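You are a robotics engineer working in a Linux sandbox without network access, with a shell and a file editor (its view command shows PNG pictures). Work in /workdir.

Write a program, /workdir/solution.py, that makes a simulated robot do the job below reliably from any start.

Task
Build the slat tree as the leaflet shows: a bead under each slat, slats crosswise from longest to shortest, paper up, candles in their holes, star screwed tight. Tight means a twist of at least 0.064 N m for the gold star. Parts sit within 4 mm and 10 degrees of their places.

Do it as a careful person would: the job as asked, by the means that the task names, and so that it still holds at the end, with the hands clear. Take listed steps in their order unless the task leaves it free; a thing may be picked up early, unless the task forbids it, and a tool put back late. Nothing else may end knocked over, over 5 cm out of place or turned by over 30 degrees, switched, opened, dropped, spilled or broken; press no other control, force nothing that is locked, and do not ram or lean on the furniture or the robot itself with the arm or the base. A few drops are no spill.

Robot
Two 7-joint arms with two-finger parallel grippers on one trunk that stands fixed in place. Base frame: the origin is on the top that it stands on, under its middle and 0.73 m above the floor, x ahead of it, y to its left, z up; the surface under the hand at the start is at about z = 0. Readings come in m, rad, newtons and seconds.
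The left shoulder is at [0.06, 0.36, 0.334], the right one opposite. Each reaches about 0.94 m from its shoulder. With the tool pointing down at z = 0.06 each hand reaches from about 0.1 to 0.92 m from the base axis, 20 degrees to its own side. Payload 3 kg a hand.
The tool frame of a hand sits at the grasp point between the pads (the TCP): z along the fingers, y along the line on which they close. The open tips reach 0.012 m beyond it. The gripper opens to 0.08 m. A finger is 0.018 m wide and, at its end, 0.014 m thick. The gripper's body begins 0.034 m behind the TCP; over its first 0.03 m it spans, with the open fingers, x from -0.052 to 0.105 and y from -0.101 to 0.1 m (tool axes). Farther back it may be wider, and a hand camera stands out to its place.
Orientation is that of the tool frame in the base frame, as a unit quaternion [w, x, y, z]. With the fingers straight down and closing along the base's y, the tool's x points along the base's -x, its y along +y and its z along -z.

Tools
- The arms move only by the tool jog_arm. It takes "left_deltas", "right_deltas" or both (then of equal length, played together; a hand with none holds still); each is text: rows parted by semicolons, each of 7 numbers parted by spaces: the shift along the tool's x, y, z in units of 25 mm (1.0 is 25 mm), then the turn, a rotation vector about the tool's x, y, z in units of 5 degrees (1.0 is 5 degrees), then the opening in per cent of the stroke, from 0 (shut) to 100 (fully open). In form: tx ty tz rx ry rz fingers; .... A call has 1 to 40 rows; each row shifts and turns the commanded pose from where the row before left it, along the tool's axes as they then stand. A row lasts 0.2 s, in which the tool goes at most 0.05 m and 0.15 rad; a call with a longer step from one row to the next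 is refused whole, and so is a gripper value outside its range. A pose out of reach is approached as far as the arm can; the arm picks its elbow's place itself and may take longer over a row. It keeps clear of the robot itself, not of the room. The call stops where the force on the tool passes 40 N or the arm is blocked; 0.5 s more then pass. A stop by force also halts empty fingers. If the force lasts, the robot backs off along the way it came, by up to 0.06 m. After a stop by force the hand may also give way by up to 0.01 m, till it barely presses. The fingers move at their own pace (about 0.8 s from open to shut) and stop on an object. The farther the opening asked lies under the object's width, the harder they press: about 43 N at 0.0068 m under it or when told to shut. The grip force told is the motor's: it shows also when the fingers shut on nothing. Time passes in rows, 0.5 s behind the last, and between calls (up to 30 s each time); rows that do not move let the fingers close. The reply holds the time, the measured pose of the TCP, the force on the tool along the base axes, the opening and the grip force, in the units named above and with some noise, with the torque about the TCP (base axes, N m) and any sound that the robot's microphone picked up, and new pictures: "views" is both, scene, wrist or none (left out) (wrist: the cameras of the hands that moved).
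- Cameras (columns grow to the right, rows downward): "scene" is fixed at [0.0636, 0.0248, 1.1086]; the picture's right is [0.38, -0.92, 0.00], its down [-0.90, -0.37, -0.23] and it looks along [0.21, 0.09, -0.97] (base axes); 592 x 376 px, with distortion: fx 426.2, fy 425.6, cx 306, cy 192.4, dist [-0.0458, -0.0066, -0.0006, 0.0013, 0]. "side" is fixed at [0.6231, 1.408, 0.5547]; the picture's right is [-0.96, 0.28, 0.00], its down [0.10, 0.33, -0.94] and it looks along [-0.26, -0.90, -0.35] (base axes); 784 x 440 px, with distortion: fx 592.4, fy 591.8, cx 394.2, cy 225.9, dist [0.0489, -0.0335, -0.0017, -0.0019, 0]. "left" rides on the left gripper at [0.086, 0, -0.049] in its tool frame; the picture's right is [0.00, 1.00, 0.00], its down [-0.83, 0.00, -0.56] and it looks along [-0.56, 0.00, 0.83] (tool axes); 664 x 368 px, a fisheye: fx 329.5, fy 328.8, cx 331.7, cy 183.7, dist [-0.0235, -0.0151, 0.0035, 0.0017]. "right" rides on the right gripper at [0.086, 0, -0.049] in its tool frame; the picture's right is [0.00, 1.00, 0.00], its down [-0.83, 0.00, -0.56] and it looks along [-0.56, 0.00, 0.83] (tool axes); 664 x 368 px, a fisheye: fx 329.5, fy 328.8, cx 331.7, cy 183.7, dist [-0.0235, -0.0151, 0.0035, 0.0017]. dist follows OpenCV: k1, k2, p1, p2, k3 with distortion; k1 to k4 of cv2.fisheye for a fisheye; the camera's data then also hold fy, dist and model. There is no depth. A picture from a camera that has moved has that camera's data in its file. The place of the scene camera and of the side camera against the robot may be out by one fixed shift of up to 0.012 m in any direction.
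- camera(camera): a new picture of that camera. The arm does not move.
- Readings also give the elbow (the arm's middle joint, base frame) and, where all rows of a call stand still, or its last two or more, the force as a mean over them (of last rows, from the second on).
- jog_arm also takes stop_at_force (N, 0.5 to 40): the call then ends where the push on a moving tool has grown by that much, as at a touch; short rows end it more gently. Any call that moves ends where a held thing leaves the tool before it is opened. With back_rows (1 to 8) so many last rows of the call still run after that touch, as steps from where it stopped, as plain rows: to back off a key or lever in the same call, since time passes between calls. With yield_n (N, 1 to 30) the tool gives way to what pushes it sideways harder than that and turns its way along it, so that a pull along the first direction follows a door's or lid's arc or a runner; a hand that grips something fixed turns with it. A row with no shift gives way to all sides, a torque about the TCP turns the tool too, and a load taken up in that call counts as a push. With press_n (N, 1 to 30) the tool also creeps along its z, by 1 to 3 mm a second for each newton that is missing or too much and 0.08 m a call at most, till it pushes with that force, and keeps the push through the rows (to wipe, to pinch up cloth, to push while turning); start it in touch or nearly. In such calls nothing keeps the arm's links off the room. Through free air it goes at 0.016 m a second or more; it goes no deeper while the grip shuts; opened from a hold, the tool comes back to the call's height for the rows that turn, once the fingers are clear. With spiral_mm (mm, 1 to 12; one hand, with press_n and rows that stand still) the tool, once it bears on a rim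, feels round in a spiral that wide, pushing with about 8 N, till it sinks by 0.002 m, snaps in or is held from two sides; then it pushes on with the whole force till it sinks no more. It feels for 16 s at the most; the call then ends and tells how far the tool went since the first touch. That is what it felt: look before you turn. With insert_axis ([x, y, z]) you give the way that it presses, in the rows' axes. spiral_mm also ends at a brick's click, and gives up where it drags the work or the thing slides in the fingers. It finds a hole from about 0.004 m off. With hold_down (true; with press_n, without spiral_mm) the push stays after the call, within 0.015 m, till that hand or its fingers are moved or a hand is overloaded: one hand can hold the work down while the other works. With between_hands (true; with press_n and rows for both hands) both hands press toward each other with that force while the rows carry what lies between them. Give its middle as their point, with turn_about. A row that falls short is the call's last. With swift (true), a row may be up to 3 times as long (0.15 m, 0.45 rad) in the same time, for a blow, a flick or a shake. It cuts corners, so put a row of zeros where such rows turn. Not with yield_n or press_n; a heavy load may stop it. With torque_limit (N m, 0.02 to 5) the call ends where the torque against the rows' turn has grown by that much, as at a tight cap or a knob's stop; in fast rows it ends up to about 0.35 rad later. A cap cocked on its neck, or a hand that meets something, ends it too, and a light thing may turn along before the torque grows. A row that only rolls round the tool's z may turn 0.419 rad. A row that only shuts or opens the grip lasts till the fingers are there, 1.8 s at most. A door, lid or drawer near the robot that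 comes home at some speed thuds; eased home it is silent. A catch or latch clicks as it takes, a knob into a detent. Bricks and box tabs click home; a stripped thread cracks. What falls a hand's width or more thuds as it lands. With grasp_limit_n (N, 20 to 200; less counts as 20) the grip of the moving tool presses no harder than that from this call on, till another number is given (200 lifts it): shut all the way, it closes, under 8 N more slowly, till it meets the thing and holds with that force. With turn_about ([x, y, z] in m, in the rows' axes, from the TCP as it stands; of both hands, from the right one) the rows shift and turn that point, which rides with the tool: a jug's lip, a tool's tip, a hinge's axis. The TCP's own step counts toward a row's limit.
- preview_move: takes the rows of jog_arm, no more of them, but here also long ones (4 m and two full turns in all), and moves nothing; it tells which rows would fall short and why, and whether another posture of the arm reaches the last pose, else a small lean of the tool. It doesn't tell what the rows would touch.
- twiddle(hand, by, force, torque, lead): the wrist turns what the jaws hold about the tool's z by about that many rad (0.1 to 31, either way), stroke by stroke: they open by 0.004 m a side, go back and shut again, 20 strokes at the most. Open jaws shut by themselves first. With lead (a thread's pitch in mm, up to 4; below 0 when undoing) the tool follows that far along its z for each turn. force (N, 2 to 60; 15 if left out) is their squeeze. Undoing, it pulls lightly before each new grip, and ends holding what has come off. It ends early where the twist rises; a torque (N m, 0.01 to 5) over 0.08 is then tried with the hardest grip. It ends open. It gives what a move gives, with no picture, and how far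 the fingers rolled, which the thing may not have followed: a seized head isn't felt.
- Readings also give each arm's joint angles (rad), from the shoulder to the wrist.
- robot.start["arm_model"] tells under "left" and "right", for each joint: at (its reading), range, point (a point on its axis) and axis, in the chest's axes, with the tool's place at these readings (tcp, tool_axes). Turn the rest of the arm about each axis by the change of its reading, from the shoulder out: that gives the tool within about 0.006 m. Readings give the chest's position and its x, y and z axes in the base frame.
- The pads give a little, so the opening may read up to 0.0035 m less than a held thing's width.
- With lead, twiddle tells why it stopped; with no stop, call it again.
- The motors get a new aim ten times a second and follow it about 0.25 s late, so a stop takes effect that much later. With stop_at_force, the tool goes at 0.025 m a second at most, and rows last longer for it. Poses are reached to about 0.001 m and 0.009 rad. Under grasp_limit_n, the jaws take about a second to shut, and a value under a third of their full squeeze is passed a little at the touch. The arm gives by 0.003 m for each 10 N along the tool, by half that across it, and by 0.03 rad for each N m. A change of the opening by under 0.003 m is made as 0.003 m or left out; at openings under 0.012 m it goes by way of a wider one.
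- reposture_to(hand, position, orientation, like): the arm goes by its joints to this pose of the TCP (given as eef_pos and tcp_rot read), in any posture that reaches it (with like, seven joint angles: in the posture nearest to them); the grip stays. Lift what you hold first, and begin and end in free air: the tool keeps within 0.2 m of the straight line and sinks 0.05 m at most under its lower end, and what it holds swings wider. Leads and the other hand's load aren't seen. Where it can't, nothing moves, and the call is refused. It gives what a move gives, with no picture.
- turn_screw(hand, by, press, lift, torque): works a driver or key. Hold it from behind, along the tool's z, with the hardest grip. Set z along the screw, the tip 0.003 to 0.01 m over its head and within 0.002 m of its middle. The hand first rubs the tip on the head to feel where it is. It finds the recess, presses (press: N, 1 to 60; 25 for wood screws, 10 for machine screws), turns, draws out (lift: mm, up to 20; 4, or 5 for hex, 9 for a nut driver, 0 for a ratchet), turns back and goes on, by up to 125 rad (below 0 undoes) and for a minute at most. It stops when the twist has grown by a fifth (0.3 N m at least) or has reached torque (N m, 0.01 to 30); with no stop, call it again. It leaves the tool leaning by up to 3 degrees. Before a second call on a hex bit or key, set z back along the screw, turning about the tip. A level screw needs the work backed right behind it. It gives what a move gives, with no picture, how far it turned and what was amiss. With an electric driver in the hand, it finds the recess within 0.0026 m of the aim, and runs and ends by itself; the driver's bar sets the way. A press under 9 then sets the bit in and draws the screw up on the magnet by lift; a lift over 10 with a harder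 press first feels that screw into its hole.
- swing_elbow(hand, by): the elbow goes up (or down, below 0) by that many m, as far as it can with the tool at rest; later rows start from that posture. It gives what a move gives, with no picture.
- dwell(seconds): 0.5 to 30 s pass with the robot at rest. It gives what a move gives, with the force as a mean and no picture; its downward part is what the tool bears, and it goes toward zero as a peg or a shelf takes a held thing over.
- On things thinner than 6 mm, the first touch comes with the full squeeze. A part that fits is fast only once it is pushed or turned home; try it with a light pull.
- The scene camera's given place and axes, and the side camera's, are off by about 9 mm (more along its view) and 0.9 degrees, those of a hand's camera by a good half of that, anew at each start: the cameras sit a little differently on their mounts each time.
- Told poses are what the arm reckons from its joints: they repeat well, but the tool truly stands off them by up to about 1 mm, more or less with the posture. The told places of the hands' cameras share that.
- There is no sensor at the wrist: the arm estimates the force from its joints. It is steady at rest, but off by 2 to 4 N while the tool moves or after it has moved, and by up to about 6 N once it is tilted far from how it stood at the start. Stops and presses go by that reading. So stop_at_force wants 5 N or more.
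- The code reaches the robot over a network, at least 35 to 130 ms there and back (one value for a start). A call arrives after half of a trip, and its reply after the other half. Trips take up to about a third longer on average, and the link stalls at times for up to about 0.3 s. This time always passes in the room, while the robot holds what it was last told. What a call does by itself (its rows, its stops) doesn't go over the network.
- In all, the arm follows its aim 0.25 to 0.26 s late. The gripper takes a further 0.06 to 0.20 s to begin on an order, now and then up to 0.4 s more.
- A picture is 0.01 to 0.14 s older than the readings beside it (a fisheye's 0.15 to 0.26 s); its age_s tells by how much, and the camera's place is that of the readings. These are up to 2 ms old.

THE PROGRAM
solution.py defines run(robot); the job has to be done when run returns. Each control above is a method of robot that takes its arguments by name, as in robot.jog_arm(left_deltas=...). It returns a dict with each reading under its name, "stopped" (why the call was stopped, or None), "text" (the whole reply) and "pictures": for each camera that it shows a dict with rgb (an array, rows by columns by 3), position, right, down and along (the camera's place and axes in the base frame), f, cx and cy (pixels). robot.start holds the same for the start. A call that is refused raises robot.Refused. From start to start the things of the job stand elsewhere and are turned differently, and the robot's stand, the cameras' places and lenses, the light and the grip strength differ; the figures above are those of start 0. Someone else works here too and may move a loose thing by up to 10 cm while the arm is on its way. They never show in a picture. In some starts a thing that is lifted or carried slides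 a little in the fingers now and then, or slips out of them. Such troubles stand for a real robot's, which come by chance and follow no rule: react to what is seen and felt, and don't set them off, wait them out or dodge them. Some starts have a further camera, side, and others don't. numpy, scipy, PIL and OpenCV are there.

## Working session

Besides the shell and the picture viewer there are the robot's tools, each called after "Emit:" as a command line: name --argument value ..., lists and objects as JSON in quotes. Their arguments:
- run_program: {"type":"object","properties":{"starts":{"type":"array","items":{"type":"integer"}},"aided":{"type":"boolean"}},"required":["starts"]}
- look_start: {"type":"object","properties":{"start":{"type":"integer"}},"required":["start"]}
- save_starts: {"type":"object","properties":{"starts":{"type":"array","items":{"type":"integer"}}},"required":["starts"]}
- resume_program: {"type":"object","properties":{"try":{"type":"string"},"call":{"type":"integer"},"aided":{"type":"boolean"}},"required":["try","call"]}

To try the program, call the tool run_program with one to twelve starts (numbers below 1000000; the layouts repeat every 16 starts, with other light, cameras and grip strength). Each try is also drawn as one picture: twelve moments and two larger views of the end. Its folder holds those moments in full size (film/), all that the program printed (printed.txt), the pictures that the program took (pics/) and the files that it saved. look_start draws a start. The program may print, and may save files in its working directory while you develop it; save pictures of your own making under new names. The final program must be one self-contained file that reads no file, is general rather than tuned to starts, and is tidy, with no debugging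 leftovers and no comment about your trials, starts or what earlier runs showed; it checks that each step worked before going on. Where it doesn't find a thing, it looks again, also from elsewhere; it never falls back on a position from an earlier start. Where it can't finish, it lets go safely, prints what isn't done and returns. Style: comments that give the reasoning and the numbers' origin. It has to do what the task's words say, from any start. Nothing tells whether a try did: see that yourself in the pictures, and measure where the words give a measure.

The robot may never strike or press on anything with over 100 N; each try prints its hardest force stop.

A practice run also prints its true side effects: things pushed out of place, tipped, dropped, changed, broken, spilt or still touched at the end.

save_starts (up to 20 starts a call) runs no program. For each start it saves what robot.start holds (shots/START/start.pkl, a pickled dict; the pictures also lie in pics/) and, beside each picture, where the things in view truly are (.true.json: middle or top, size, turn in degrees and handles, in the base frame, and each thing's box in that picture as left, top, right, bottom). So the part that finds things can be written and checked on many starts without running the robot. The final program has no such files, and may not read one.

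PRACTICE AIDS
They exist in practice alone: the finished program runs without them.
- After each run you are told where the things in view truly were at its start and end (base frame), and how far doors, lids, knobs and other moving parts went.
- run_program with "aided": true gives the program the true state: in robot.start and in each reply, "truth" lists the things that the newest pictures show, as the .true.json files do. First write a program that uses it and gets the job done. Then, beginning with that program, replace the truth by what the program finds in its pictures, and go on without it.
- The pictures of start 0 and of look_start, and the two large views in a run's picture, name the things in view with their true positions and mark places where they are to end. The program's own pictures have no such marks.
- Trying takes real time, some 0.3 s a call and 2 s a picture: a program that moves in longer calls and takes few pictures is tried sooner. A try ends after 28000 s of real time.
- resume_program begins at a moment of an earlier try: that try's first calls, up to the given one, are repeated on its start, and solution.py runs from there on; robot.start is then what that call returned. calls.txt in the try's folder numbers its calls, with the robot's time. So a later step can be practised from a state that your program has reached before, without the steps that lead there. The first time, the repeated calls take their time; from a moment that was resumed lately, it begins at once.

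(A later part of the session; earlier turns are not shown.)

Emit:
run_program --starts '[640,641,642,643,645,646,648,650,651,652,653,654]'

```text
start 640: the program ran to its end; ended at 1468 s after 808 calls; force stops 0; side effects: none; picture: runs/055_start640/film.png
truly, at the start (base frame, m): red spacer bead middle [0.317, 0.059, 0.017], turned -56.0 degrees; longest tree slat middle [0.374, 0.5, 0.015], turned -90.0 degrees; red spacer bead middle [0.173, 0.044, 0.012], turned 54.0 degrees; extra long tree slat middle [0.173, 0.491, 0.013], turned 82.0 degrees; red spacer bead middle [0.389, 0.136, 0.017], turned 84.0 degrees; long tree slat middle [0.439, 0.49, 0.015], turned -90.0 degrees; red spacer bead middle [0.175, 0.149, 0.013], turned -88.0 degrees; medium tree slat middle [0.322, 0.551, 0.015], turned -97.0 degrees; red spacer bead middle [0.25, -0.069, 0.017], turned -70.0 degrees; short tree slat middle [0.265, -0.199, 0.015], turned 127.0 degrees; red spacer bead middle [0.48, 0.111, 0.017], turned -25.0 degrees; shortest tree slat middle [0.53, 0.531, 0.015], turned 132.0 degrees; wooden peg candle middle [0.404, 0.07, 0.034], turned -90.0 degrees; wooden peg candle middle [0.404, 0.028, 0.034], turned -90.0 degrees; wooden peg candle middle [0.404, -0.014, 0.034], turned -90.0 degrees; wooden peg candle middle [0.404, -0.056, 0.034], turned -90.0 degrees
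truly, at the end (base frame, m): red spacer bead middle [0.362, 0.231, 0.106], turned -91.0 degrees; longest tree slat middle [0.362, 0.232, 0.066], turned -91.0 degrees; red spacer bead middle [0.362, 0.231, 0.16], turned -27.0 degrees; extra long tree slat middle [0.362, 0.232, 0.093], turned -1.0 degrees; red spacer bead middle [0.362, 0.232, 0.052], turned 103.0 degrees; long tree slat middle [0.362, 0.232, 0.119], turned -91.0 degrees; red spacer bead middle [0.362, 0.232, 0.133], turned -110.0 degrees; medium tree slat middle [0.362, 0.231, 0.146], turned -1.0 degrees; red spacer bead middle [0.362, 0.231, 0.187], turned -84.0 degrees; short tree slat middle [0.362, 0.231, 0.173], turned 89.0 degrees; red spacer bead middle [0.362, 0.232, 0.079], turned -44.0 degrees; shortest tree slat middle [0.362, 0.231, 0.2], turned 179.0 degrees; wooden peg candle middle [0.36, 0.13, 0.087], turned -63.0 degrees; wooden peg candle middle [0.363, 0.334, 0.087], turned 48.0 degrees; wooden peg candle middle [0.274, 0.232, 0.113], turned 45.0 degrees; wooden peg candle middle [0.449, 0.231, 0.114], turned -122.0 degrees
The tree is built.

start 641: the program ran to its end; ended at 1539 s after 821 calls; force stops 0; side effects: none; picture: runs/055_start641/film.png
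truly, at the start (base frame, m): red spacer bead middle [0.339, -0.104, 0.017], turned -110.0 degrees; longest tree slat middle [0.374, 0.55, 0.015], turned -90.0 degrees; red spacer bead middle [0.446, -0.081, 0.017], turned 14.0 degrees; extra long tree slat middle [0.23, 0.497, 0.015], turned -85.0 degrees; red spacer bead middle [0.258, -0.166, 0.014], turned -37.0 degrees; long tree slat middle [0.439, 0.54, 0.015], turned -90.0 degrees; red spacer bead middle [0.209, -0.006, 0.017], turned -136.0 degrees; medium tree slat middle [0.309, 0.52, 0.015], turned -90.0 degrees; red spacer bead middle [0.206, 0.085, 0.017], turned 97.0 degrees; short tree slat middle [0.478, 0.159, 0.015], turned 65.0 degrees; red spacer bead middle [0.284, 0.086, 0.017], turned -31.0 degrees; shortest tree slat middle [0.572, 0.535, 0.015], turned -158.0 degrees; wooden peg candle middle [0.404, 0.12, 0.034], turned -90.0 degrees; wooden peg candle middle [0.404, 0.078, 0.034], turned -90.0 degrees; wooden peg candle middle [0.404, 0.036, 0.034], turned -90.0 degrees; wooden peg candle middle [0.404, -0.006, 0.034], turned -90.0 degrees
truly, at the end (base frame, m): red spacer bead middle [0.357, 0.279, 0.16], turned -42.0 degrees; longest tree slat middle [0.358, 0.28, 0.066], turned -90.0 degrees; red spacer bead middle [0.358, 0.28, 0.133], turned -4.0 degrees; extra long tree slat middle [0.358, 0.279, 0.093], turned 180.0 degrees; red spacer bead middle [0.358, 0.279, 0.187], turned -44.0 degrees; long tree slat middle [0.358, 0.28, 0.119], turned -90.0 degrees; red spacer bead middle [0.358, 0.28, 0.106], turned 143.0 degrees; medium tree slat middle [0.358, 0.28, 0.146], turned 180.0 degrees; red spacer bead middle [0.358, 0.28, 0.079], turned 25.0 degrees; short tree slat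 middle [0.358, 0.28, 0.173], turned 89.0 degrees; red spacer bead middle [0.359, 0.279, 0.052], turned -114.0 degrees; shortest tree slat middle [0.358, 0.28, 0.2], turned -1.0 degrees; wooden peg candle middle [0.358, 0.177, 0.086], turned -63.0 degrees; wooden peg candle middle [0.358, 0.383, 0.087], turned -80.0 degrees; wooden peg candle middle [0.27, 0.28, 0.113], turned 37.0 degrees; wooden peg candle middle [0.445, 0.28, 0.113], turned 144.0 degrees
The tree is built.

start 642: the program ran to its end; ended at 1529 s after 832 calls; force stops 0; side effects: none; picture: runs/055_start642/film.png
truly, at the start (base frame, m): red spacer bead middle [0.276, -0.146, 0.017], turned 31.0 degrees; longest tree slat middle [0.374, 0.45, 0.015], turned -90.0 degrees; red spacer bead middle [0.479, 0.049, 0.017], turned 68.0 degrees; extra long tree slat middle [0.207, 0.51, 0.015], turned 68.0 degrees; red spacer bead middle [0.451, -0.175, 0.017], turned -57.0 degrees; long tree slat middle [0.439, 0.44, 0.015], turned -90.0 degrees; red spacer bead middle [0.195, -0.041, 0.017], turned -51.0 degrees; medium tree slat middle [0.309, 0.42, 0.015], turned -90.0 degrees; red spacer bead middle [0.498, 0.156, 0.017], turned 2.0 degrees; short tree slat middle [0.484, -0.06, 0.015], turned -90.0 degrees; red spacer bead middle [0.175, 0.052, 0.013], turned -109.0 degrees; shortest tree slat middle [0.528, 0.427, 0.015], turned -169.0 degrees; wooden peg candle middle [0.404, 0.02, 0.034], turned -90.0 degrees; wooden peg candle middle [0.404, -0.022, 0.034], turned -90.0 degrees; wooden peg candle middle [0.404, -0.064, 0.034], turned -90.0 degrees; wooden peg candle middle [0.404, -0.106, 0.034], turned -90.0 degrees
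truly, at the end (base frame, m): red spacer bead middle [0.36, 0.184, 0.16], turned 133.0 degrees; longest tree slat middle [0.361, 0.184, 0.066], turned 86.0 degrees; red spacer bead middle [0.36, 0.184, 0.079], turned 39.0 degrees; extra long tree slat middle [0.361, 0.184, 0.093], turned -4.0 degrees; red spacer bead middle [0.361, 0.184, 0.187], turned 35.0 degrees; long tree slat middle [0.361, 0.184, 0.119], turned 86.0 degrees; red spacer bead middle [0.361, 0.184, 0.133], turned -11.0 degrees; medium tree slat middle [0.361, 0.184, 0.146], turned 177.0 degrees; red spacer bead middle [0.361, 0.184, 0.052], turned -10.0 degrees; short tree slat middle [0.361, 0.184, 0.173], turned -93.0 degrees; red spacer bead middle [0.36, 0.183, 0.106], turned 172.0 degrees; shortest tree slat middle [0.361, 0.184, 0.2], turned -4.0 degrees; wooden peg candle middle [0.368, 0.286, 0.087], turned 116.0 degrees; wooden peg candle middle [0.354, 0.082, 0.087], turned -132.0 degrees; wooden peg candle middle [0.274, 0.189, 0.113], turned 49.0 degrees; wooden peg candle middle [0.448, 0.178, 0.113], turned -143.0 degrees
Looking again: the fingers missed the 140 mm slat
The tree is built.

start 643: the program ran to its end; ended at 1592 s after 819 calls; force stops 0; side effects: none; picture: runs/055_start643/film.png
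truly, at the start (base frame, m): red spacer bead middle [0.194, -0.149, 0.017], turned 105.0 degrees; longest tree slat middle [0.374, 0.25, 0.015], turned -90.0 degrees; red spacer bead middle [0.203, -0.087, 0.017], turned -46.0 degrees; extra long tree slat middle [0.254, 0.196, 0.015], turned 93.0 degrees; red spacer bead middle [0.511, -0.409, 0.017], turned -21.0 degrees; long tree slat middle [0.439, 0.24, 0.015], turned -90.0 degrees; red spacer bead middle [0.424, -0.452, 0.017], turned 129.0 degrees; medium tree slat middle [0.133, 0.181, 0.006], turned 91.0 degrees; red spacer bead middle [0.543, -0.287, 0.017], turned 101.0 degrees; short tree slat middle [0.456, -0.186, 0.015], turned -88.0 degrees; red spacer bead middle [0.245, -0.414, 0.017], turned -178.0 degrees; shortest tree slat middle [0.513, 0.268, 0.015], turned 126.0 degrees; wooden peg candle middle [0.404, -0.18, 0.034], turned -90.0 degrees; wooden peg candle middle [0.404, -0.222, 0.034], turned -90.0 degrees; wooden peg candle middle [0.404, -0.264, 0.034], turned -90.0 degrees; wooden peg candle middle [0.404, -0.306, 0.034], turned -90.0 degrees
truly, at the end (base frame, m): red spacer bead middle [0.359, -0.018, 0.079], turned 176.0 degrees; longest tree slat middle [0.359, -0.018, 0.066], turned -90.0 degrees; red spacer bead middle [0.359, -0.018, 0.052], turned -109.0 degrees; extra long tree slat middle [0.359, -0.018, 0.093], turned 0.0 degrees; red spacer bead middle [0.359, -0.019, 0.16], turned 37.0 degrees; long tree slat middle [0.359, -0.019, 0.119], turned -91.0 degrees; red spacer bead middle [0.359, -0.019, 0.187], turned -103.0 degrees; medium tree slat middle [0.359, -0.019, 0.146], turned 180.0 degrees; red spacer bead middle [0.359, -0.018, 0.106], turned 149.0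 degrees; short tree slat middle [0.359, -0.019, 0.173], turned -90.0 degrees; red spacer bead middle [0.359, -0.019, 0.133], turned 141.0 degrees; shortest tree slat middle [0.359, -0.019, 0.2], turned -180.0 degrees; wooden peg candle middle [0.359, -0.121, 0.087], turned -119.0 degrees; wooden peg candle middle [0.358, 0.084, 0.087], turned 43.0 degrees; wooden peg candle middle [0.271, -0.018, 0.113], turned 64.0 degrees; wooden peg candle middle [0.446, -0.018, 0.115], turned -117.0 degrees
The tree is built.

start 645: the program ran to its end; ended at 1546 s after 872 calls; force stops 0; side effects: none; picture: runs/055_start645/film.png
truly, at the start (base frame, m): red spacer bead middle [0.34, -0.118, 0.017], turned -75.0 degrees; longest tree slat middle [0.375, 0.479, 0.015], turned -96.0 degrees; red spacer bead middle [0.178, -0.047, 0.014], turned -160.0 degrees; extra long tree slat middle [0.23, 0.408, 0.015], turned -105.0 degrees; red spacer bead middle [0.177, 0.035, 0.013], turned -59.0 degrees; long tree slat middle [0.439, 0.44, 0.015], turned -90.0 degrees; red spacer bead middle [0.311, 0.089, 0.017], turned -100.0 degrees; medium tree slat middle [0.309, 0.42, 0.015], turned -90.0 degrees; red spacer bead middle [0.57, -0.09, 0.017], turned -26.0 degrees; short tree slat middle [0.482, -0.11, 0.015], turned -138.0 degrees; red spacer bead middle [0.32, -0.267, 0.013], turned 17.0 degrees; shortest tree slat middle [0.553, 0.423, 0.015], turned -173.0 degrees; wooden peg candle middle [0.404, 0.02, 0.034], turned -90.0 degrees; wooden peg candle middle [0.404, -0.022, 0.034], turned -90.0 degrees; wooden peg candle middle [0.404, -0.064, 0.034], turned -90.0 degrees; wooden peg candle middle [0.404, -0.106, 0.034], turned -90.0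 degrees
truly, at the end (base frame, m): red spacer bead middle [0.361, 0.179, 0.133], turned 3.0 degrees; longest tree slat middle [0.361, 0.179, 0.066], turned 89.0 degrees; red spacer bead middle [0.36, 0.179, 0.106], turned 45.0 degrees; extra long tree slat middle [0.361, 0.179, 0.093], turned 180.0 degrees; red spacer bead middle [0.361, 0.179, 0.079], turned -67.0 degrees; long tree slat middle [0.361, 0.179, 0.119], turned 89.0 degrees; red spacer bead middle [0.361, 0.179, 0.052], turned -121.0 degrees; medium tree slat middle [0.361, 0.179, 0.146], turned -180.0 degrees; red spacer bead middle [0.36, 0.178, 0.16], turned -1.0 degrees; short tree slat middle [0.361, 0.179, 0.173], turned -89.0 degrees; red spacer bead middle [0.361, 0.179, 0.187], turned -156.0 degrees; shortest tree slat middle [0.361, 0.179, 0.2], turned 3.0 degrees; wooden peg candle middle [0.363, 0.282, 0.086], turned 120.0 degrees; wooden peg candle middle [0.359, 0.077, 0.087], turned 98.0 degrees; wooden peg candle middle [0.274, 0.18, 0.114], turned 40.0 degrees; wooden peg candle middle [0.448, 0.178, 0.114], turned -139.0 degrees
Looking again: the tree's foot isn't to be seen
The tree is built.

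start 646: the program ran to its end; ended at 1541 s after 813 calls; force stops 0; side effects: none; picture: runs/055_start646/film.png
truly, at the start (base frame, m): red spacer bead middle [0.168, 0.086, 0.017], turned -70.0 degrees; longest tree slat middle [0.324, 0.5, 0.015], turned -90.0 degrees; red spacer bead middle [0.234, -0.219, 0.012], turned 169.0 degrees; extra long tree slat middle [0.105, 0.481, 0.013], turned -12.0 degrees; red spacer bead middle [0.305, 0.085, 0.017], turned -146.0 degrees; long tree slat middle [0.389, 0.49, 0.015], turned -90.0 degrees; red spacer bead middle [0.447, -0.166, 0.017], turned 67.0 degrees; medium tree slat middle [0.251, 0.439, 0.015], turned 85.0 degrees; red spacer bead middle [0.214, 0.2, 0.017], turned -15.0 degrees; short tree slat middle [0.326, -0.221, 0.013], turned 139.0 degrees; red spacer bead middle [0.139, -0.069, 0.017], turned -162.0 degrees; shortest tree slat middle [0.49, 0.512, 0.015], turned -82.0 degrees; wooden peg candle middle [0.354, 0.07, 0.034], turned -90.0 degrees; wooden peg candle middle [0.354, 0.028, 0.034], turned -90.0 degrees; wooden peg candle middle [0.354, -0.014, 0.034], turned -90.0 degrees; wooden peg candle middle [0.354, -0.056, 0.034], turned -90.0 degrees
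truly, at the end (base frame, m): red spacer bead middle [0.31, 0.232, 0.106], turned -3.0 degrees; longest tree slat middle [0.31, 0.231, 0.066], turned 88.0 degrees; red spacer bead middle [0.31, 0.231, 0.187], turned 10.0 degrees; extra long tree slat middle [0.31, 0.231, 0.093], turned -2.0 degrees; red spacer bead middle [0.31, 0.231, 0.079], turned -107.0 degrees; long tree slat middle [0.31, 0.231, 0.119], turned 88.0 degrees; red spacer bead middle [0.31, 0.232, 0.16], turned 138.0 degrees; medium tree slat middle [0.31, 0.231, 0.146], turned -1.0 degrees; red spacer bead middle [0.31, 0.231, 0.052], turned -61.0 degrees; short tree slat middle [0.31, 0.231, 0.173], turned -91.0 degrees; red spacer bead middle [0.31, 0.231, 0.133], turned -95.0 degrees; shortest tree slat middle [0.31, 0.231, 0.2], turned 178.0 degrees; wooden peg candle middle [0.313, 0.333, 0.087], turned 24.0 degrees; wooden peg candle middle [0.307, 0.129, 0.087], turned -45.0 degrees; wooden peg candle middle [0.397, 0.229, 0.113], turned -137.0 degrees; wooden peg candle middle [0.223, 0.233, 0.114], turned 43.0 degrees
Looking again: the tree's foot isn't to be seen
The tree is built.

start 648: the program ran to its end; ended at 1721 s after 898 calls; force stops 0; side effects: none; picture: runs/055_start648/film.png
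truly, at the start (base frame, m): red spacer bead middle [0.212, 0.229, 0.017], turned -138.0 degrees; longest tree slat middle [0.324, 0.55, 0.015], turned -90.0 degrees; red spacer bead middle [0.214, 0.105, 0.017], turned 51.0 degrees; extra long tree slat middle [0.137, 0.578, 0.015], turned 76.0 degrees; red spacer bead middle [0.299, 0.147, 0.017], turned 107.0 degrees; long tree slat middle [0.389, 0.54, 0.015], turned -90.0 degrees; red spacer bead middle [0.222, -0.102, 0.017], turned -6.0 degrees; medium tree slat middle [0.259, 0.52, 0.015], turned -90.0 degrees; red spacer bead middle [0.285, -0.167, 0.013], turned -42.0 degrees; short tree slat middle [0.468, 0.026, 0.015], turned 17.0 degrees; red spacer bead middle [0.224, 0.162, 0.017], turned 91.0 degrees; shortest tree slat middle [0.511, 0.568, 0.015], turned 33.0 degrees; wooden peg candle middle [0.354, 0.12, 0.034], turned -90.0 degrees; wooden peg candle middle [0.354, 0.078, 0.034], turned -90.0 degrees; wooden peg candle middle [0.354, 0.036, 0.034], turned -90.0 degrees; wooden peg candle middle [0.354, -0.006, 0.034], turned -90.0 degrees
truly, at the end (base frame, m): red spacer bead middle [0.308, 0.278, 0.052], turned 44.0 degrees; longest tree slat middle [0.308, 0.277, 0.066], turned -91.0 degrees; red spacer bead middle [0.308, 0.277, 0.106], turned -136.0 degrees; extra long tree slat middle [0.308, 0.277, 0.093], turned 180.0 degrees; red spacer bead middle [0.308, 0.277, 0.133], turned -49.0 degrees; long tree slat middle [0.308, 0.277, 0.119], turned -89.0 degrees; medium tree slat middle [0.308, 0.277, 0.146], turned 2.0 degrees; red spacer bead middle [0.308, 0.276, 0.187], turned -47.0 degrees; short tree slat middle [0.308, 0.277, 0.173], turned -88.0 degrees; red spacer bead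 middle [0.308, 0.277, 0.079], turned -129.0 degrees; shortest tree slat middle [0.308, 0.277, 0.2], turned -179.0 degrees; wooden peg candle middle [0.307, 0.174, 0.087], turned -147.0 degrees; wooden peg candle middle [0.309, 0.379, 0.087], turned 118.0 degrees; wooden peg candle middle [0.396, 0.276, 0.113], turned -150.0 degrees; wooden peg candle middle [0.22, 0.278, 0.114], turned 63.0 degrees; wooden peg candle middle [0.309, 0.204, 0.14], turned 133.0 degrees
Looking again: the 200 mm slat slipped out of the fingers
Looking again: the 170 mm slat slipped out of the fingers
The tree is built.

start 650: the program ran to its end; ended at 1715 s after 906 calls; force stops 0; side effects: none; picture: runs/055_start650/film.png
truly, at the start (base frame, m): red spacer bead middle [0.337, -0.197, 0.017], turned -171.0 degrees; longest tree slat middle [0.324, 0.5, 0.015], turned -90.0 degrees; red spacer bead middle [0.392, 0.03, 0.017], turned -94.0 degrees; extra long tree slat middle [0.133, 0.534, 0.015], turned -111.0 degrees; red spacer bead middle [0.127, -0.132, 0.013], turned 110.0 degrees; long tree slat middle [0.419, 0.496, 0.015], turned 89.0 degrees; red spacer bead middle [0.232, -0.078, 0.017], turned 51.0 degrees; medium tree slat middle [0.259, 0.47, 0.015], turned -90.0 degrees; red spacer bead middle [0.483, -0.061, 0.017], turned -54.0 degrees; short tree slat middle [0.435, -0.141, 0.015], turned 35.0 degrees; red spacer bead middle [0.174, -0.205, 0.017], turned 1.0 degrees; shortest tree slat middle [0.519, 0.5, 0.015], turned -118.0 degrees; wooden peg candle middle [0.354, 0.07, 0.034], turned -90.0 degrees; wooden peg candle middle [0.354, 0.028, 0.034], turned -90.0 degrees; wooden peg candle middle [0.354, -0.014, 0.034], turned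 -90.0 degrees; wooden peg candle middle [0.354, -0.056, 0.034], turned -90.0 degrees
truly, at the end (base frame, m): red spacer bead middle [0.309, 0.234, 0.16], turned -116.0 degrees; longest tree slat middle [0.309, 0.234, 0.066], turned 90.0 degrees; red spacer bead middle [0.31, 0.235, 0.052], turned -90.0 degrees; extra long tree slat middle [0.309, 0.234, 0.093], turned 180.0 degrees; red spacer bead middle [0.309, 0.234, 0.133], turned 125.0 degrees; long tree slat middle [0.309, 0.234, 0.119], turned -90.0 degrees; red spacer bead middle [0.31, 0.234, 0.079], turned 86.0 degrees; medium tree slat middle [0.309, 0.234, 0.146], turned -180.0 degrees; red spacer bead middle [0.309, 0.234, 0.106], turned 1.0 degrees; short tree slat middle [0.309, 0.234, 0.173], turned 90.0 degrees; red spacer bead middle [0.309, 0.234, 0.187], turned -81.0 degrees; shortest tree slat middle [0.309, 0.234, 0.2], turned -178.0 degrees; wooden peg candle middle [0.31, 0.336, 0.086], turned 44.0 degrees; wooden peg candle middle [0.309, 0.131, 0.087], turned 137.0 degrees; wooden peg candle middle [0.222, 0.234, 0.113], turned 44.0 degrees; wooden peg candle middle [0.396, 0.233, 0.113], turned -113.0 degrees
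Looking again: the star slipped out of the fingers
Looking again: the candle's hole is out of the left hand's reach
Looking again: the star slipped out of the fingers
The tree is built.

start 651: the program ran to its end; ended at 1570 s after 841 calls; force stops 0; side effects: none; picture: runs/055_start651/film.png
truly, at the start (base frame, m): red spacer bead middle [0.376, -0.131, 0.017], turned 155.0 degrees; longest tree slat middle [0.157, 0.512, 0.012], turned -72.0 degrees; red spacer bead middle [0.322, 0.132, 0.017], turned 9.0 degrees; extra long tree slat middle [0.244, 0.545, 0.015], turned -90.0 degrees; red spacer bead middle [0.358, 0.038, 0.017], turned 107.0 degrees; long tree slat middle [0.439, 0.54, 0.015], turned -90.0 degrees; red spacer bead middle [0.223, -0.085, 0.017], turned -27.0 degrees; medium tree slat middle [0.309, 0.52, 0.015], turned -90.0 degrees; red spacer bead middle [0.494, 0.135, 0.017], turned 43.0 degrees; short tree slat middle [0.479, -0.058, 0.015], turned 42.0 degrees; red spacer bead middle [0.317, -0.098, 0.017], turned -18.0 degrees; shortest tree slat middle [0.58, 0.561, 0.015], turned -52.0 degrees; wooden peg candle middle [0.404, 0.12, 0.034], turned -90.0 degrees; wooden peg candle middle [0.404, 0.078, 0.034], turned -90.0 degrees; wooden peg candle middle [0.404, 0.036, 0.034], turned -90.0 degrees; wooden peg candle middle [0.404, -0.006, 0.034], turned -90.0 degrees
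truly, at the end (base frame, m): red spacer bead middle [0.36, 0.283, 0.187], turned 29.0 degrees; longest tree slat middle [0.36, 0.284, 0.066], turned 90.0 degrees; red spacer bead middle [0.359, 0.284, 0.052], turned 40.0 degrees; extra long tree slat middle [0.359, 0.283, 0.093], turned 180.0 degrees; red spacer bead middle [0.36, 0.283, 0.106], turned 134.0 degrees; long tree slat middle [0.36, 0.283, 0.119], turned -90.0 degrees; red spacer bead middle [0.36, 0.283, 0.16], turned -90.0 degrees; medium tree slat middle [0.36, 0.283, 0.146], turned 180.0 degrees; red spacer bead middle [0.36, 0.284, 0.079], turned 48.0 degrees; short tree slat middle [0.36, 0.283, 0.173], turned 90.0 degrees; red spacer bead middle [0.359, 0.283, 0.133], turned -34.0 degrees; shortest tree slat middle [0.36, 0.283, 0.2], turned -177.0 degrees; wooden peg candle middle [0.36, 0.386, 0.087], turned 65.0 degrees; wooden peg candle middle [0.359, 0.181, 0.086], turned -53.0 degrees; wooden peg candle middle [0.272, 0.283, 0.114], turned 43.0 degrees; wooden peg candle middle [0.447, 0.283, 0.114], turned 152.0 degrees
The tree is built.

start 652: the program ran to its end; ended at 1389 s after 778 calls; force stops 0; side effects: none; picture: runs/055_start652/film.png
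truly, at the start (base frame, m): red spacer bead middle [0.405, 0.082, 0.017], turned -78.0 degrees; longest tree slat middle [0.374, 0.45, 0.015], turned -90.0 degrees; red spacer bead middle [0.177, -0.022, 0.013], turned 56.0 degrees; extra long tree slat middle [0.244, 0.445, 0.015], turned -90.0 degrees; red spacer bead middle [0.399, -0.253, 0.017], turned -79.0 degrees; long tree slat middle [0.451, 0.425, 0.015], turned 88.0 degrees; red spacer bead middle [0.277, 0.048, 0.017], turned 173.0 degrees; medium tree slat middle [0.186, 0.412, 0.015], turned -81.0 degrees; red spacer bead middle [0.185, -0.164, 0.017], turned -95.0 degrees; short tree slat middle [0.498, -0.153, 0.015], turned 26.0 degrees; red spacer bead middle [0.344, -0.03, 0.017], turned 18.0 degrees; shortest tree slat middle [0.566, 0.476, 0.015], turned 89.0 degrees; wooden peg candle middle [0.404, 0.02, 0.034], turned -90.0 degrees; wooden peg candle middle [0.404, -0.022, 0.034], turned -90.0 degrees; wooden peg candle middle [0.404, -0.064, 0.034], turned -90.0 degrees; wooden peg candle middle [0.404, -0.106, 0.034], turned -90.0 degrees
truly, at the end (base frame, m): red spacer bead middle [0.361, 0.184, 0.052], turned -99.0 degrees; longest tree slat middle [0.362, 0.184, 0.066], turned 90.0 degrees; red spacer bead middle [0.362, 0.184, 0.133], turned 46.0 degrees; extra long tree slat middle [0.362, 0.184, 0.093], turned 179.0 degrees; red spacer bead middle [0.362, 0.184, 0.187], turned 61.0 degrees; long tree slat middle [0.362, 0.184, 0.119], turned -91.0 degrees; red spacer bead middle [0.362, 0.184, 0.079], turned -157.0 degrees; medium tree slat middle [0.362, 0.184, 0.146], turned 179.0 degrees; red spacer bead middle [0.362, 0.185, 0.16], turned -47.0 degrees; short tree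 slat middle [0.362, 0.184, 0.173], turned -91.0 degrees; red spacer bead middle [0.362, 0.184, 0.106], turned 8.0 degrees; shortest tree slat middle [0.362, 0.184, 0.2], turned -1.0 degrees; wooden peg candle middle [0.362, 0.286, 0.086], turned 47.0 degrees; wooden peg candle middle [0.362, 0.082, 0.087], turned -53.0 degrees; wooden peg candle middle [0.275, 0.185, 0.113], turned 44.0 degrees; wooden peg candle middle [0.449, 0.183, 0.114], turned -128.0 degrees
The tree is built.

start 653: the program ran to its end; ended at 1533 s after 848 calls; force stops 0; side effects: none; picture: runs/055_start653/film.png
truly, at the start (base frame, m): red spacer bead middle [0.289, -0.112, 0.017], turned 75.0 degrees; longest tree slat middle [0.358, 0.428, 0.015], turned 87.0 degrees; red spacer bead middle [0.477, -0.221, 0.017], turned -97.0 degrees; extra long tree slat middle [0.208, 0.534, 0.015], turned -173.0 degrees; red spacer bead middle [0.57, -0.063, 0.017], turned 74.0 degrees; long tree slat middle [0.443, 0.429, 0.015], turned -79.0 degrees; red spacer bead middle [0.378, -0.244, 0.017], turned -21.0 degrees; medium tree slat middle [0.203, 0.389, 0.015], turned -64.0 degrees; red spacer bead middle [0.425, 0.079, 0.017], turned 149.0 degrees; short tree slat middle [0.484, -0.06, 0.015], turned -90.0 degrees; red spacer bead middle [0.529, -0.162, 0.017], turned 42.0 degrees; shortest tree slat middle [0.533, 0.433, 0.015], turned -165.0 degrees; wooden peg candle middle [0.404, 0.02, 0.034], turned -90.0 degrees; wooden peg candle middle [0.404, -0.022, 0.034], turned -90.0 degrees; wooden peg candle middle [0.404, -0.064, 0.034], turned -90.0 degrees; wooden peg candle middle [0.404, -0.106, 0.034], turned -90.0 degrees
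truly, at the end (base frame, m): red spacer bead middle [0.361, 0.178, 0.079], turned 63.0 degrees; longest tree slat middle [0.361, 0.179, 0.066], turned -91.0 degrees; red spacer bead middle [0.36, 0.179, 0.16], turned -51.0 degrees; extra long tree slat middle [0.36, 0.179, 0.093], turned 178.0 degrees; long tree slat middle [0.36, 0.179, 0.119], turned 89.0 degrees; red spacer bead middle [0.361, 0.178, 0.187], turned 41.0 degrees; medium tree slat middle [0.36, 0.179, 0.146], turned -1.0 degrees; red spacer bead middle [0.361, 0.178, 0.052], turned 129.0 degrees; short tree slat middle [0.36, 0.179, 0.173], turned 89.0 degrees; red spacer bead middle [0.361, 0.179, 0.133], turned 64.0 degrees; shortest tree slat middle [0.361, 0.178, 0.2], turned -2.0 degrees; wooden peg candle middle [0.364, 0.281, 0.086], turned 129.0 degrees; wooden peg candle middle [0.359, 0.076, 0.087], turned 99.0 degrees; wooden peg candle middle [0.273, 0.181, 0.113], turned 30.0 degrees; wooden peg candle middle [0.448, 0.176, 0.113], turned -132.0 degrees; wooden peg candle middle [0.362, 0.251, 0.142], turned -56.0 degrees
Looking again: the 230 mm slat slipped out of the fingers
Looking again: the star slipped out of the fingers
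Looking again: the star slipped out of the fingers
The tree is built.

start 654: the program ran to its end; ended at 1448 s after 777 calls; force stops 0; side effects: none; picture: runs/055_start654/film.png
truly, at the start (base frame, m): red spacer bead middle [0.178, 0.025, 0.014], turned -73.0 degrees; longest tree slat middle [0.374, 0.4, 0.015], turned -90.0 degrees; red spacer bead middle [0.229, -0.224, 0.017], turned -112.0 degrees; extra long tree slat middle [0.217, 0.456, 0.015], turned -116.0 degrees; red spacer bead middle [0.492, -0.043, 0.017], turned 179.0 degrees; long tree slat middle [0.432, 0.438, 0.015], turned 101.0 degrees; red spacer bead middle [0.196, -0.068, 0.017], turned -46.0 degrees; medium tree slat middle [0.309, 0.37, 0.015], turned -90.0 degrees; red spacer bead middle [0.299, -0.32, 0.012], turned -14.0 degrees; short tree slat middle [0.454, -0.161, 0.015], turned 79.0 degrees; red spacer bead middle [0.527, -0.173, 0.017], turned -94.0 degrees; shortest tree slat middle [0.523, 0.437, 0.015], turned -25.0 degrees; wooden peg candle middle [0.404, -0.03, 0.034], turned -90.0 degrees; wooden peg candle middle [0.404, -0.072, 0.034], turned -90.0 degrees; wooden peg candle middle [0.404, -0.114, 0.034], turned -90.0 degrees; wooden peg candle middle [0.404, -0.156, 0.034], turned -90.0 degrees
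truly, at the end (base frame, m): red spacer bead middle [0.364, 0.128, 0.052], turned -95.0 degrees; longest tree slat middle [0.363, 0.129, 0.066], turned 88.0 degrees; red spacer bead middle [0.363, 0.129, 0.16], turned -9.0 degrees; extra long tree slat middle [0.363, 0.129, 0.093], turned 178.0 degrees; red spacer bead middle [0.363, 0.128, 0.079], turned 137.0 degrees; long tree slat middle [0.363, 0.128, 0.119], turned -93.0 degrees; red spacer bead middle [0.362, 0.128, 0.106], turned -5.0 degrees; medium tree slat middle [0.363, 0.129, 0.146], turned 178.0 degrees; red spacer bead middle [0.362, 0.129, 0.187], turned 145.0 degrees; short tree slat middle [0.363, 0.129, 0.173], turned 88.0 degrees; red spacer bead middle [0.363, 0.129, 0.133], turned -22.0 degrees; shortest tree slat middle [0.362, 0.129, 0.2], turned -2.0 degrees; wooden peg candle middle [0.367, 0.231, 0.086], turned 118.0 degrees; wooden peg candle middle [0.358, 0.027, 0.086], turned -134.0 degrees; wooden peg candle middle [0.276, 0.133, 0.114], turned 46.0 degrees; wooden peg candle middle [0.45, 0.125, 0.114], turned -126.0 degrees
Looking again: the bead isn't to be seen in its place
The tree is built.
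```

```bash
cd /workdir; ls; ls runs | tail -14; ls runs/055_start640 runs/055_start640/film; cat tmp/pics.py; wc solution.py
```

```text
build.sh
pics
runs
shots
solution.py
src
start0
tmp
053_start99
054_start96
055_start640
055_start641
055_start642
055_start643
055_start645
055_start646
055_start648
055_start650
055_start651
055_start652
055_start653
055_start654
runs/055_start640:
calls.txt
film
film.png
pics
printed.txt
solution.py

runs/055_start640/film:
00_0s.png
01_36s.png
02_107s.png
03_182s.png
04_258s.png
05_361s.png
06_500s.png
07_701s.png
08_911s.png
09_1124s.png
10_1313s.png
11_1468s.png
import sys,cv2,numpy as np,glob
ims=[]
for a in sys.argv[1:]:
    r,n=a.split('/'); f=glob.glob('/workdir/runs/%s/pics/%03d_*.png'%(r.replace('.','_start'),int(n)))[0]
    im=cv2.imread(f); cv2.putText(im,a+f[-9:-4],(5,15),0,.5,(0,255,255)); ims.append(im)
while len(ims)%2: ims.append(0*ims[0])
cv2.imwrite('/workdir/tmp/a.png',np.vstack([np.hstack(ims[i:i+2]) for i in range(0,len(ims),2)]))
  2277  15048 122643 solution.py
```

```bash
cd /workdir; cmp solution.py runs/055_start640/solution.py && echo same; python -c "
import cv2,glob
for d in sorted(glob.glob('runs/055_*')):
    print(d, cv2.imread(d+'/film.png').shape, sorted(glob.glob(d+'/pics/*.png'))[-3:])
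"; tail -n 4 runs/055_*/printed.txt
```

```text
same
runs/055_start640 (1000, 1280, 3) ['runs/055_start640/pics/857_right.png', 'runs/055_start640/pics/862_right.png', 'runs/055_start640/pics/865_right.png']
runs/055_start641 (1000, 1280, 3) ['runs/055_start641/pics/871_right.png', 'runs/055_start641/pics/874_right.png', 'runs/055_start641/pics/877_right.png']
runs/055_start642 (1000, 1280, 3) ['runs/055_start642/pics/883_right.png', 'runs/055_start642/pics/887_right.png', 'runs/055_start642/pics/890_right.png']
runs/055_start643 (1000, 1280, 3) ['runs/055_start643/pics/867_right.png', 'runs/055_start643/pics/870_right.png', 'runs/055_start643/pics/873_right.png']
runs/055_start645 (1000, 1280, 3) ['runs/055_start645/pics/923_right.png', 'runs/055_start645/pics/927_right.png', 'runs/055_start645/pics/930_right.png']
runs/055_start646 (1000, 1280, 3) ['runs/055_start646/pics/863_right.png', 'runs/055_start646/pics/867_right.png', 'runs/055_start646/pics/870_right.png']
runs/055_start648 (1000, 1280, 3) ['runs/055_start648/pics/948_right.png', 'runs/055_start648/pics/952_right.png', 'runs/055_start648/pics/955_right.png']
runs/055_start650 (1000, 1280, 3) ['runs/055_start650/pics/959_right.png', 'runs/055_start650/pics/963_right.png', 'runs/055_start650/pics/966_right.png']
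runs/055_start651 (1000, 1280, 3) ['runs/055_start651/pics/891_right.png', 'runs/055_start651/pics/894_right.png', 'runs/055_start651/pics/897_right.png']
runs/055_start652 (1000, 1280, 3) ['runs/055_start652/pics/827_right.png', 'runs/055_start652/pics/831_right.png', 'runs/055_start652/pics/834_right.png']
runs/055_start653 (1000, 1280, 3) ['runs/055_start653/pics/898_right.png', 'runs/055_start653/pics/902_right.png', 'runs/055_start653/pics/905_right.png']
runs/055_start654 (1000, 1280, 3) ['runs/055_start654/pics/829_right.png', 'runs/055_start654/pics/832_right.png', 'runs/055_start654/pics/835_right.png']
==> runs/055_start640/printed.txt <==
The tree is built.

==> runs/055_start641/printed.txt <==
The tree is built.

==> runs/055_start642/printed.txt <==
Looking again: the fingers missed the 140 mm slat
The tree is built.

==> runs/055_start643/printed.txt <==
The tree is built.

==> runs/055_start645/printed.txt <==
Looking again: the tree's foot isn't to be seen
The tree is built.

==> runs/055_start646/printed.txt <==
Looking again: the tree's foot isn't to be seen
The tree is built.

==> runs/055_start648/printed.txt <==
Looking again: the 200 mm slat slipped out of the fingers
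Looking again: the 170 mm slat slipped out of the fingers
The tree is built.

==> runs/055_start650/printed.txt <==
Looking again: the star slipped out of the fingers
Looking again: the candle's hole is out of the left hand's reach
Looking again: the star slipped out of the fingers
The tree is built.

==> runs/055_start651/printed.txt <==
The tree is built.

==> runs/055_start652/printed.txt <==
The tree is built.

==> runs/055_start653/printed.txt <==
Looking again: the 230 mm slat slipped out of the fingers
Looking again: the star slipped out of the fingers
Looking again: the star slipped out of the fingers
The tree is built.

==> runs/055_start654/printed.txt <==
Looking again: the bead isn't to be seen in its place
The tree is built.
```

View /workdir/runs/055_start640/film.png

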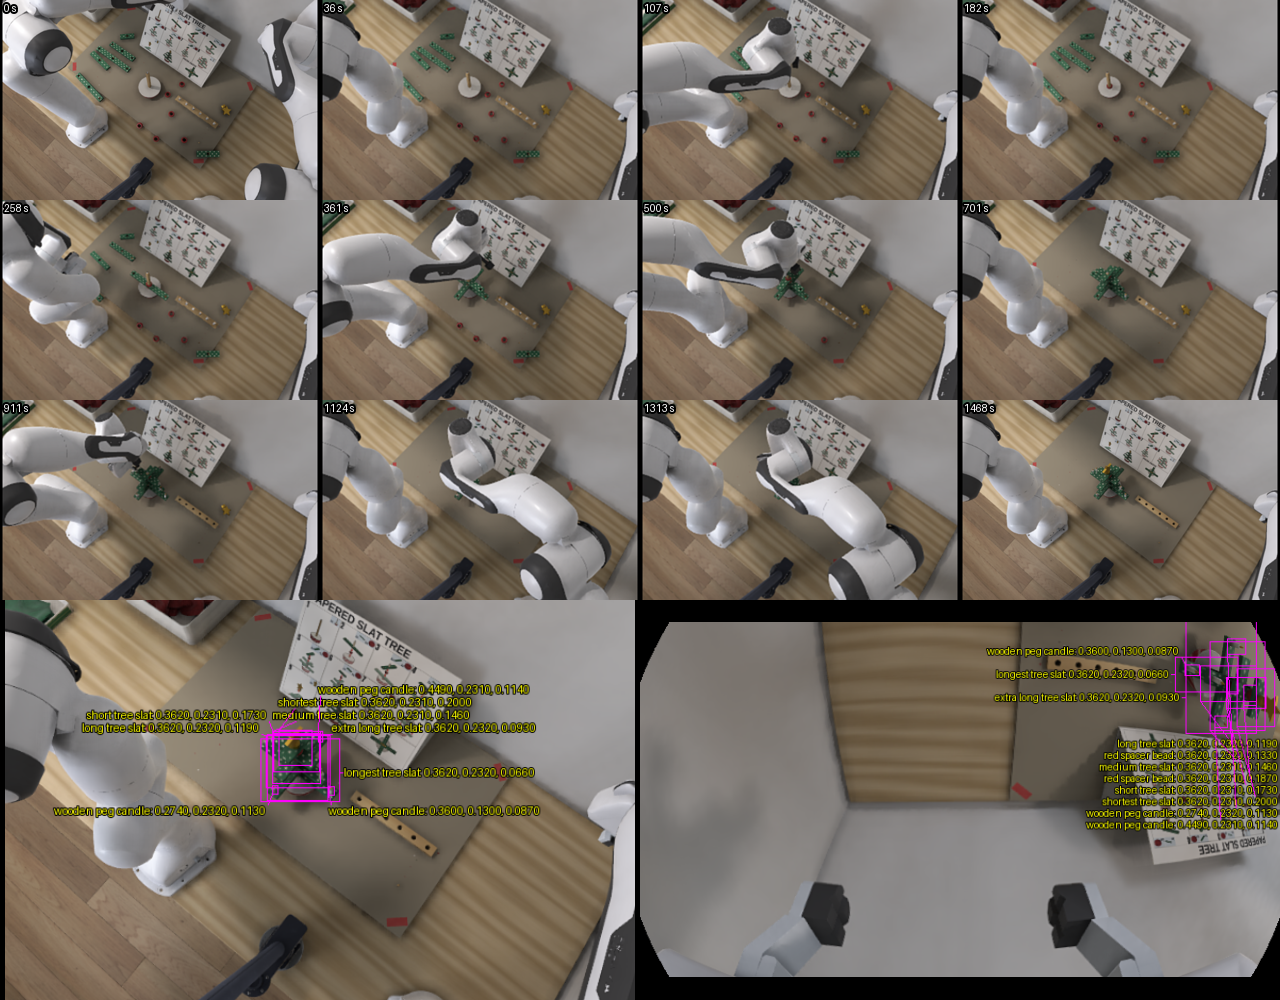

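```bash
cd /workdir; python -c "
import cv2,glob,numpy as np
A=[];B=[]
for d in sorted(glob.glob('runs/055_*')):
    a=cv2.imread(sorted(glob.glob(d+'/film/*.png'))[-1]); a=cv2.resize(a,(592,376)); cv2.putText(a,d[-3:],(5,20),0,.7,(0,255,255),2); A.append(a)
    b=cv2.imread(sorted(glob.glob(d+'/pics/*.png'))[-1]); b=cv2.resize(b,(664,368)); cv2.putText(b,d[-3:],(35,20),0,.7,(0,255,255),2); B.append(b)
cv2.imwrite('tmp/endA.png',np.vstack([np.hstack(A[i:i+3]) for i in range(0,12,3)]))
cv2.imwrite('tmp/endB.png',np.vstack([np.hstack(B[i:i+3]) for i in range(0,12,3)]))
"
```

```text
(no output)
```

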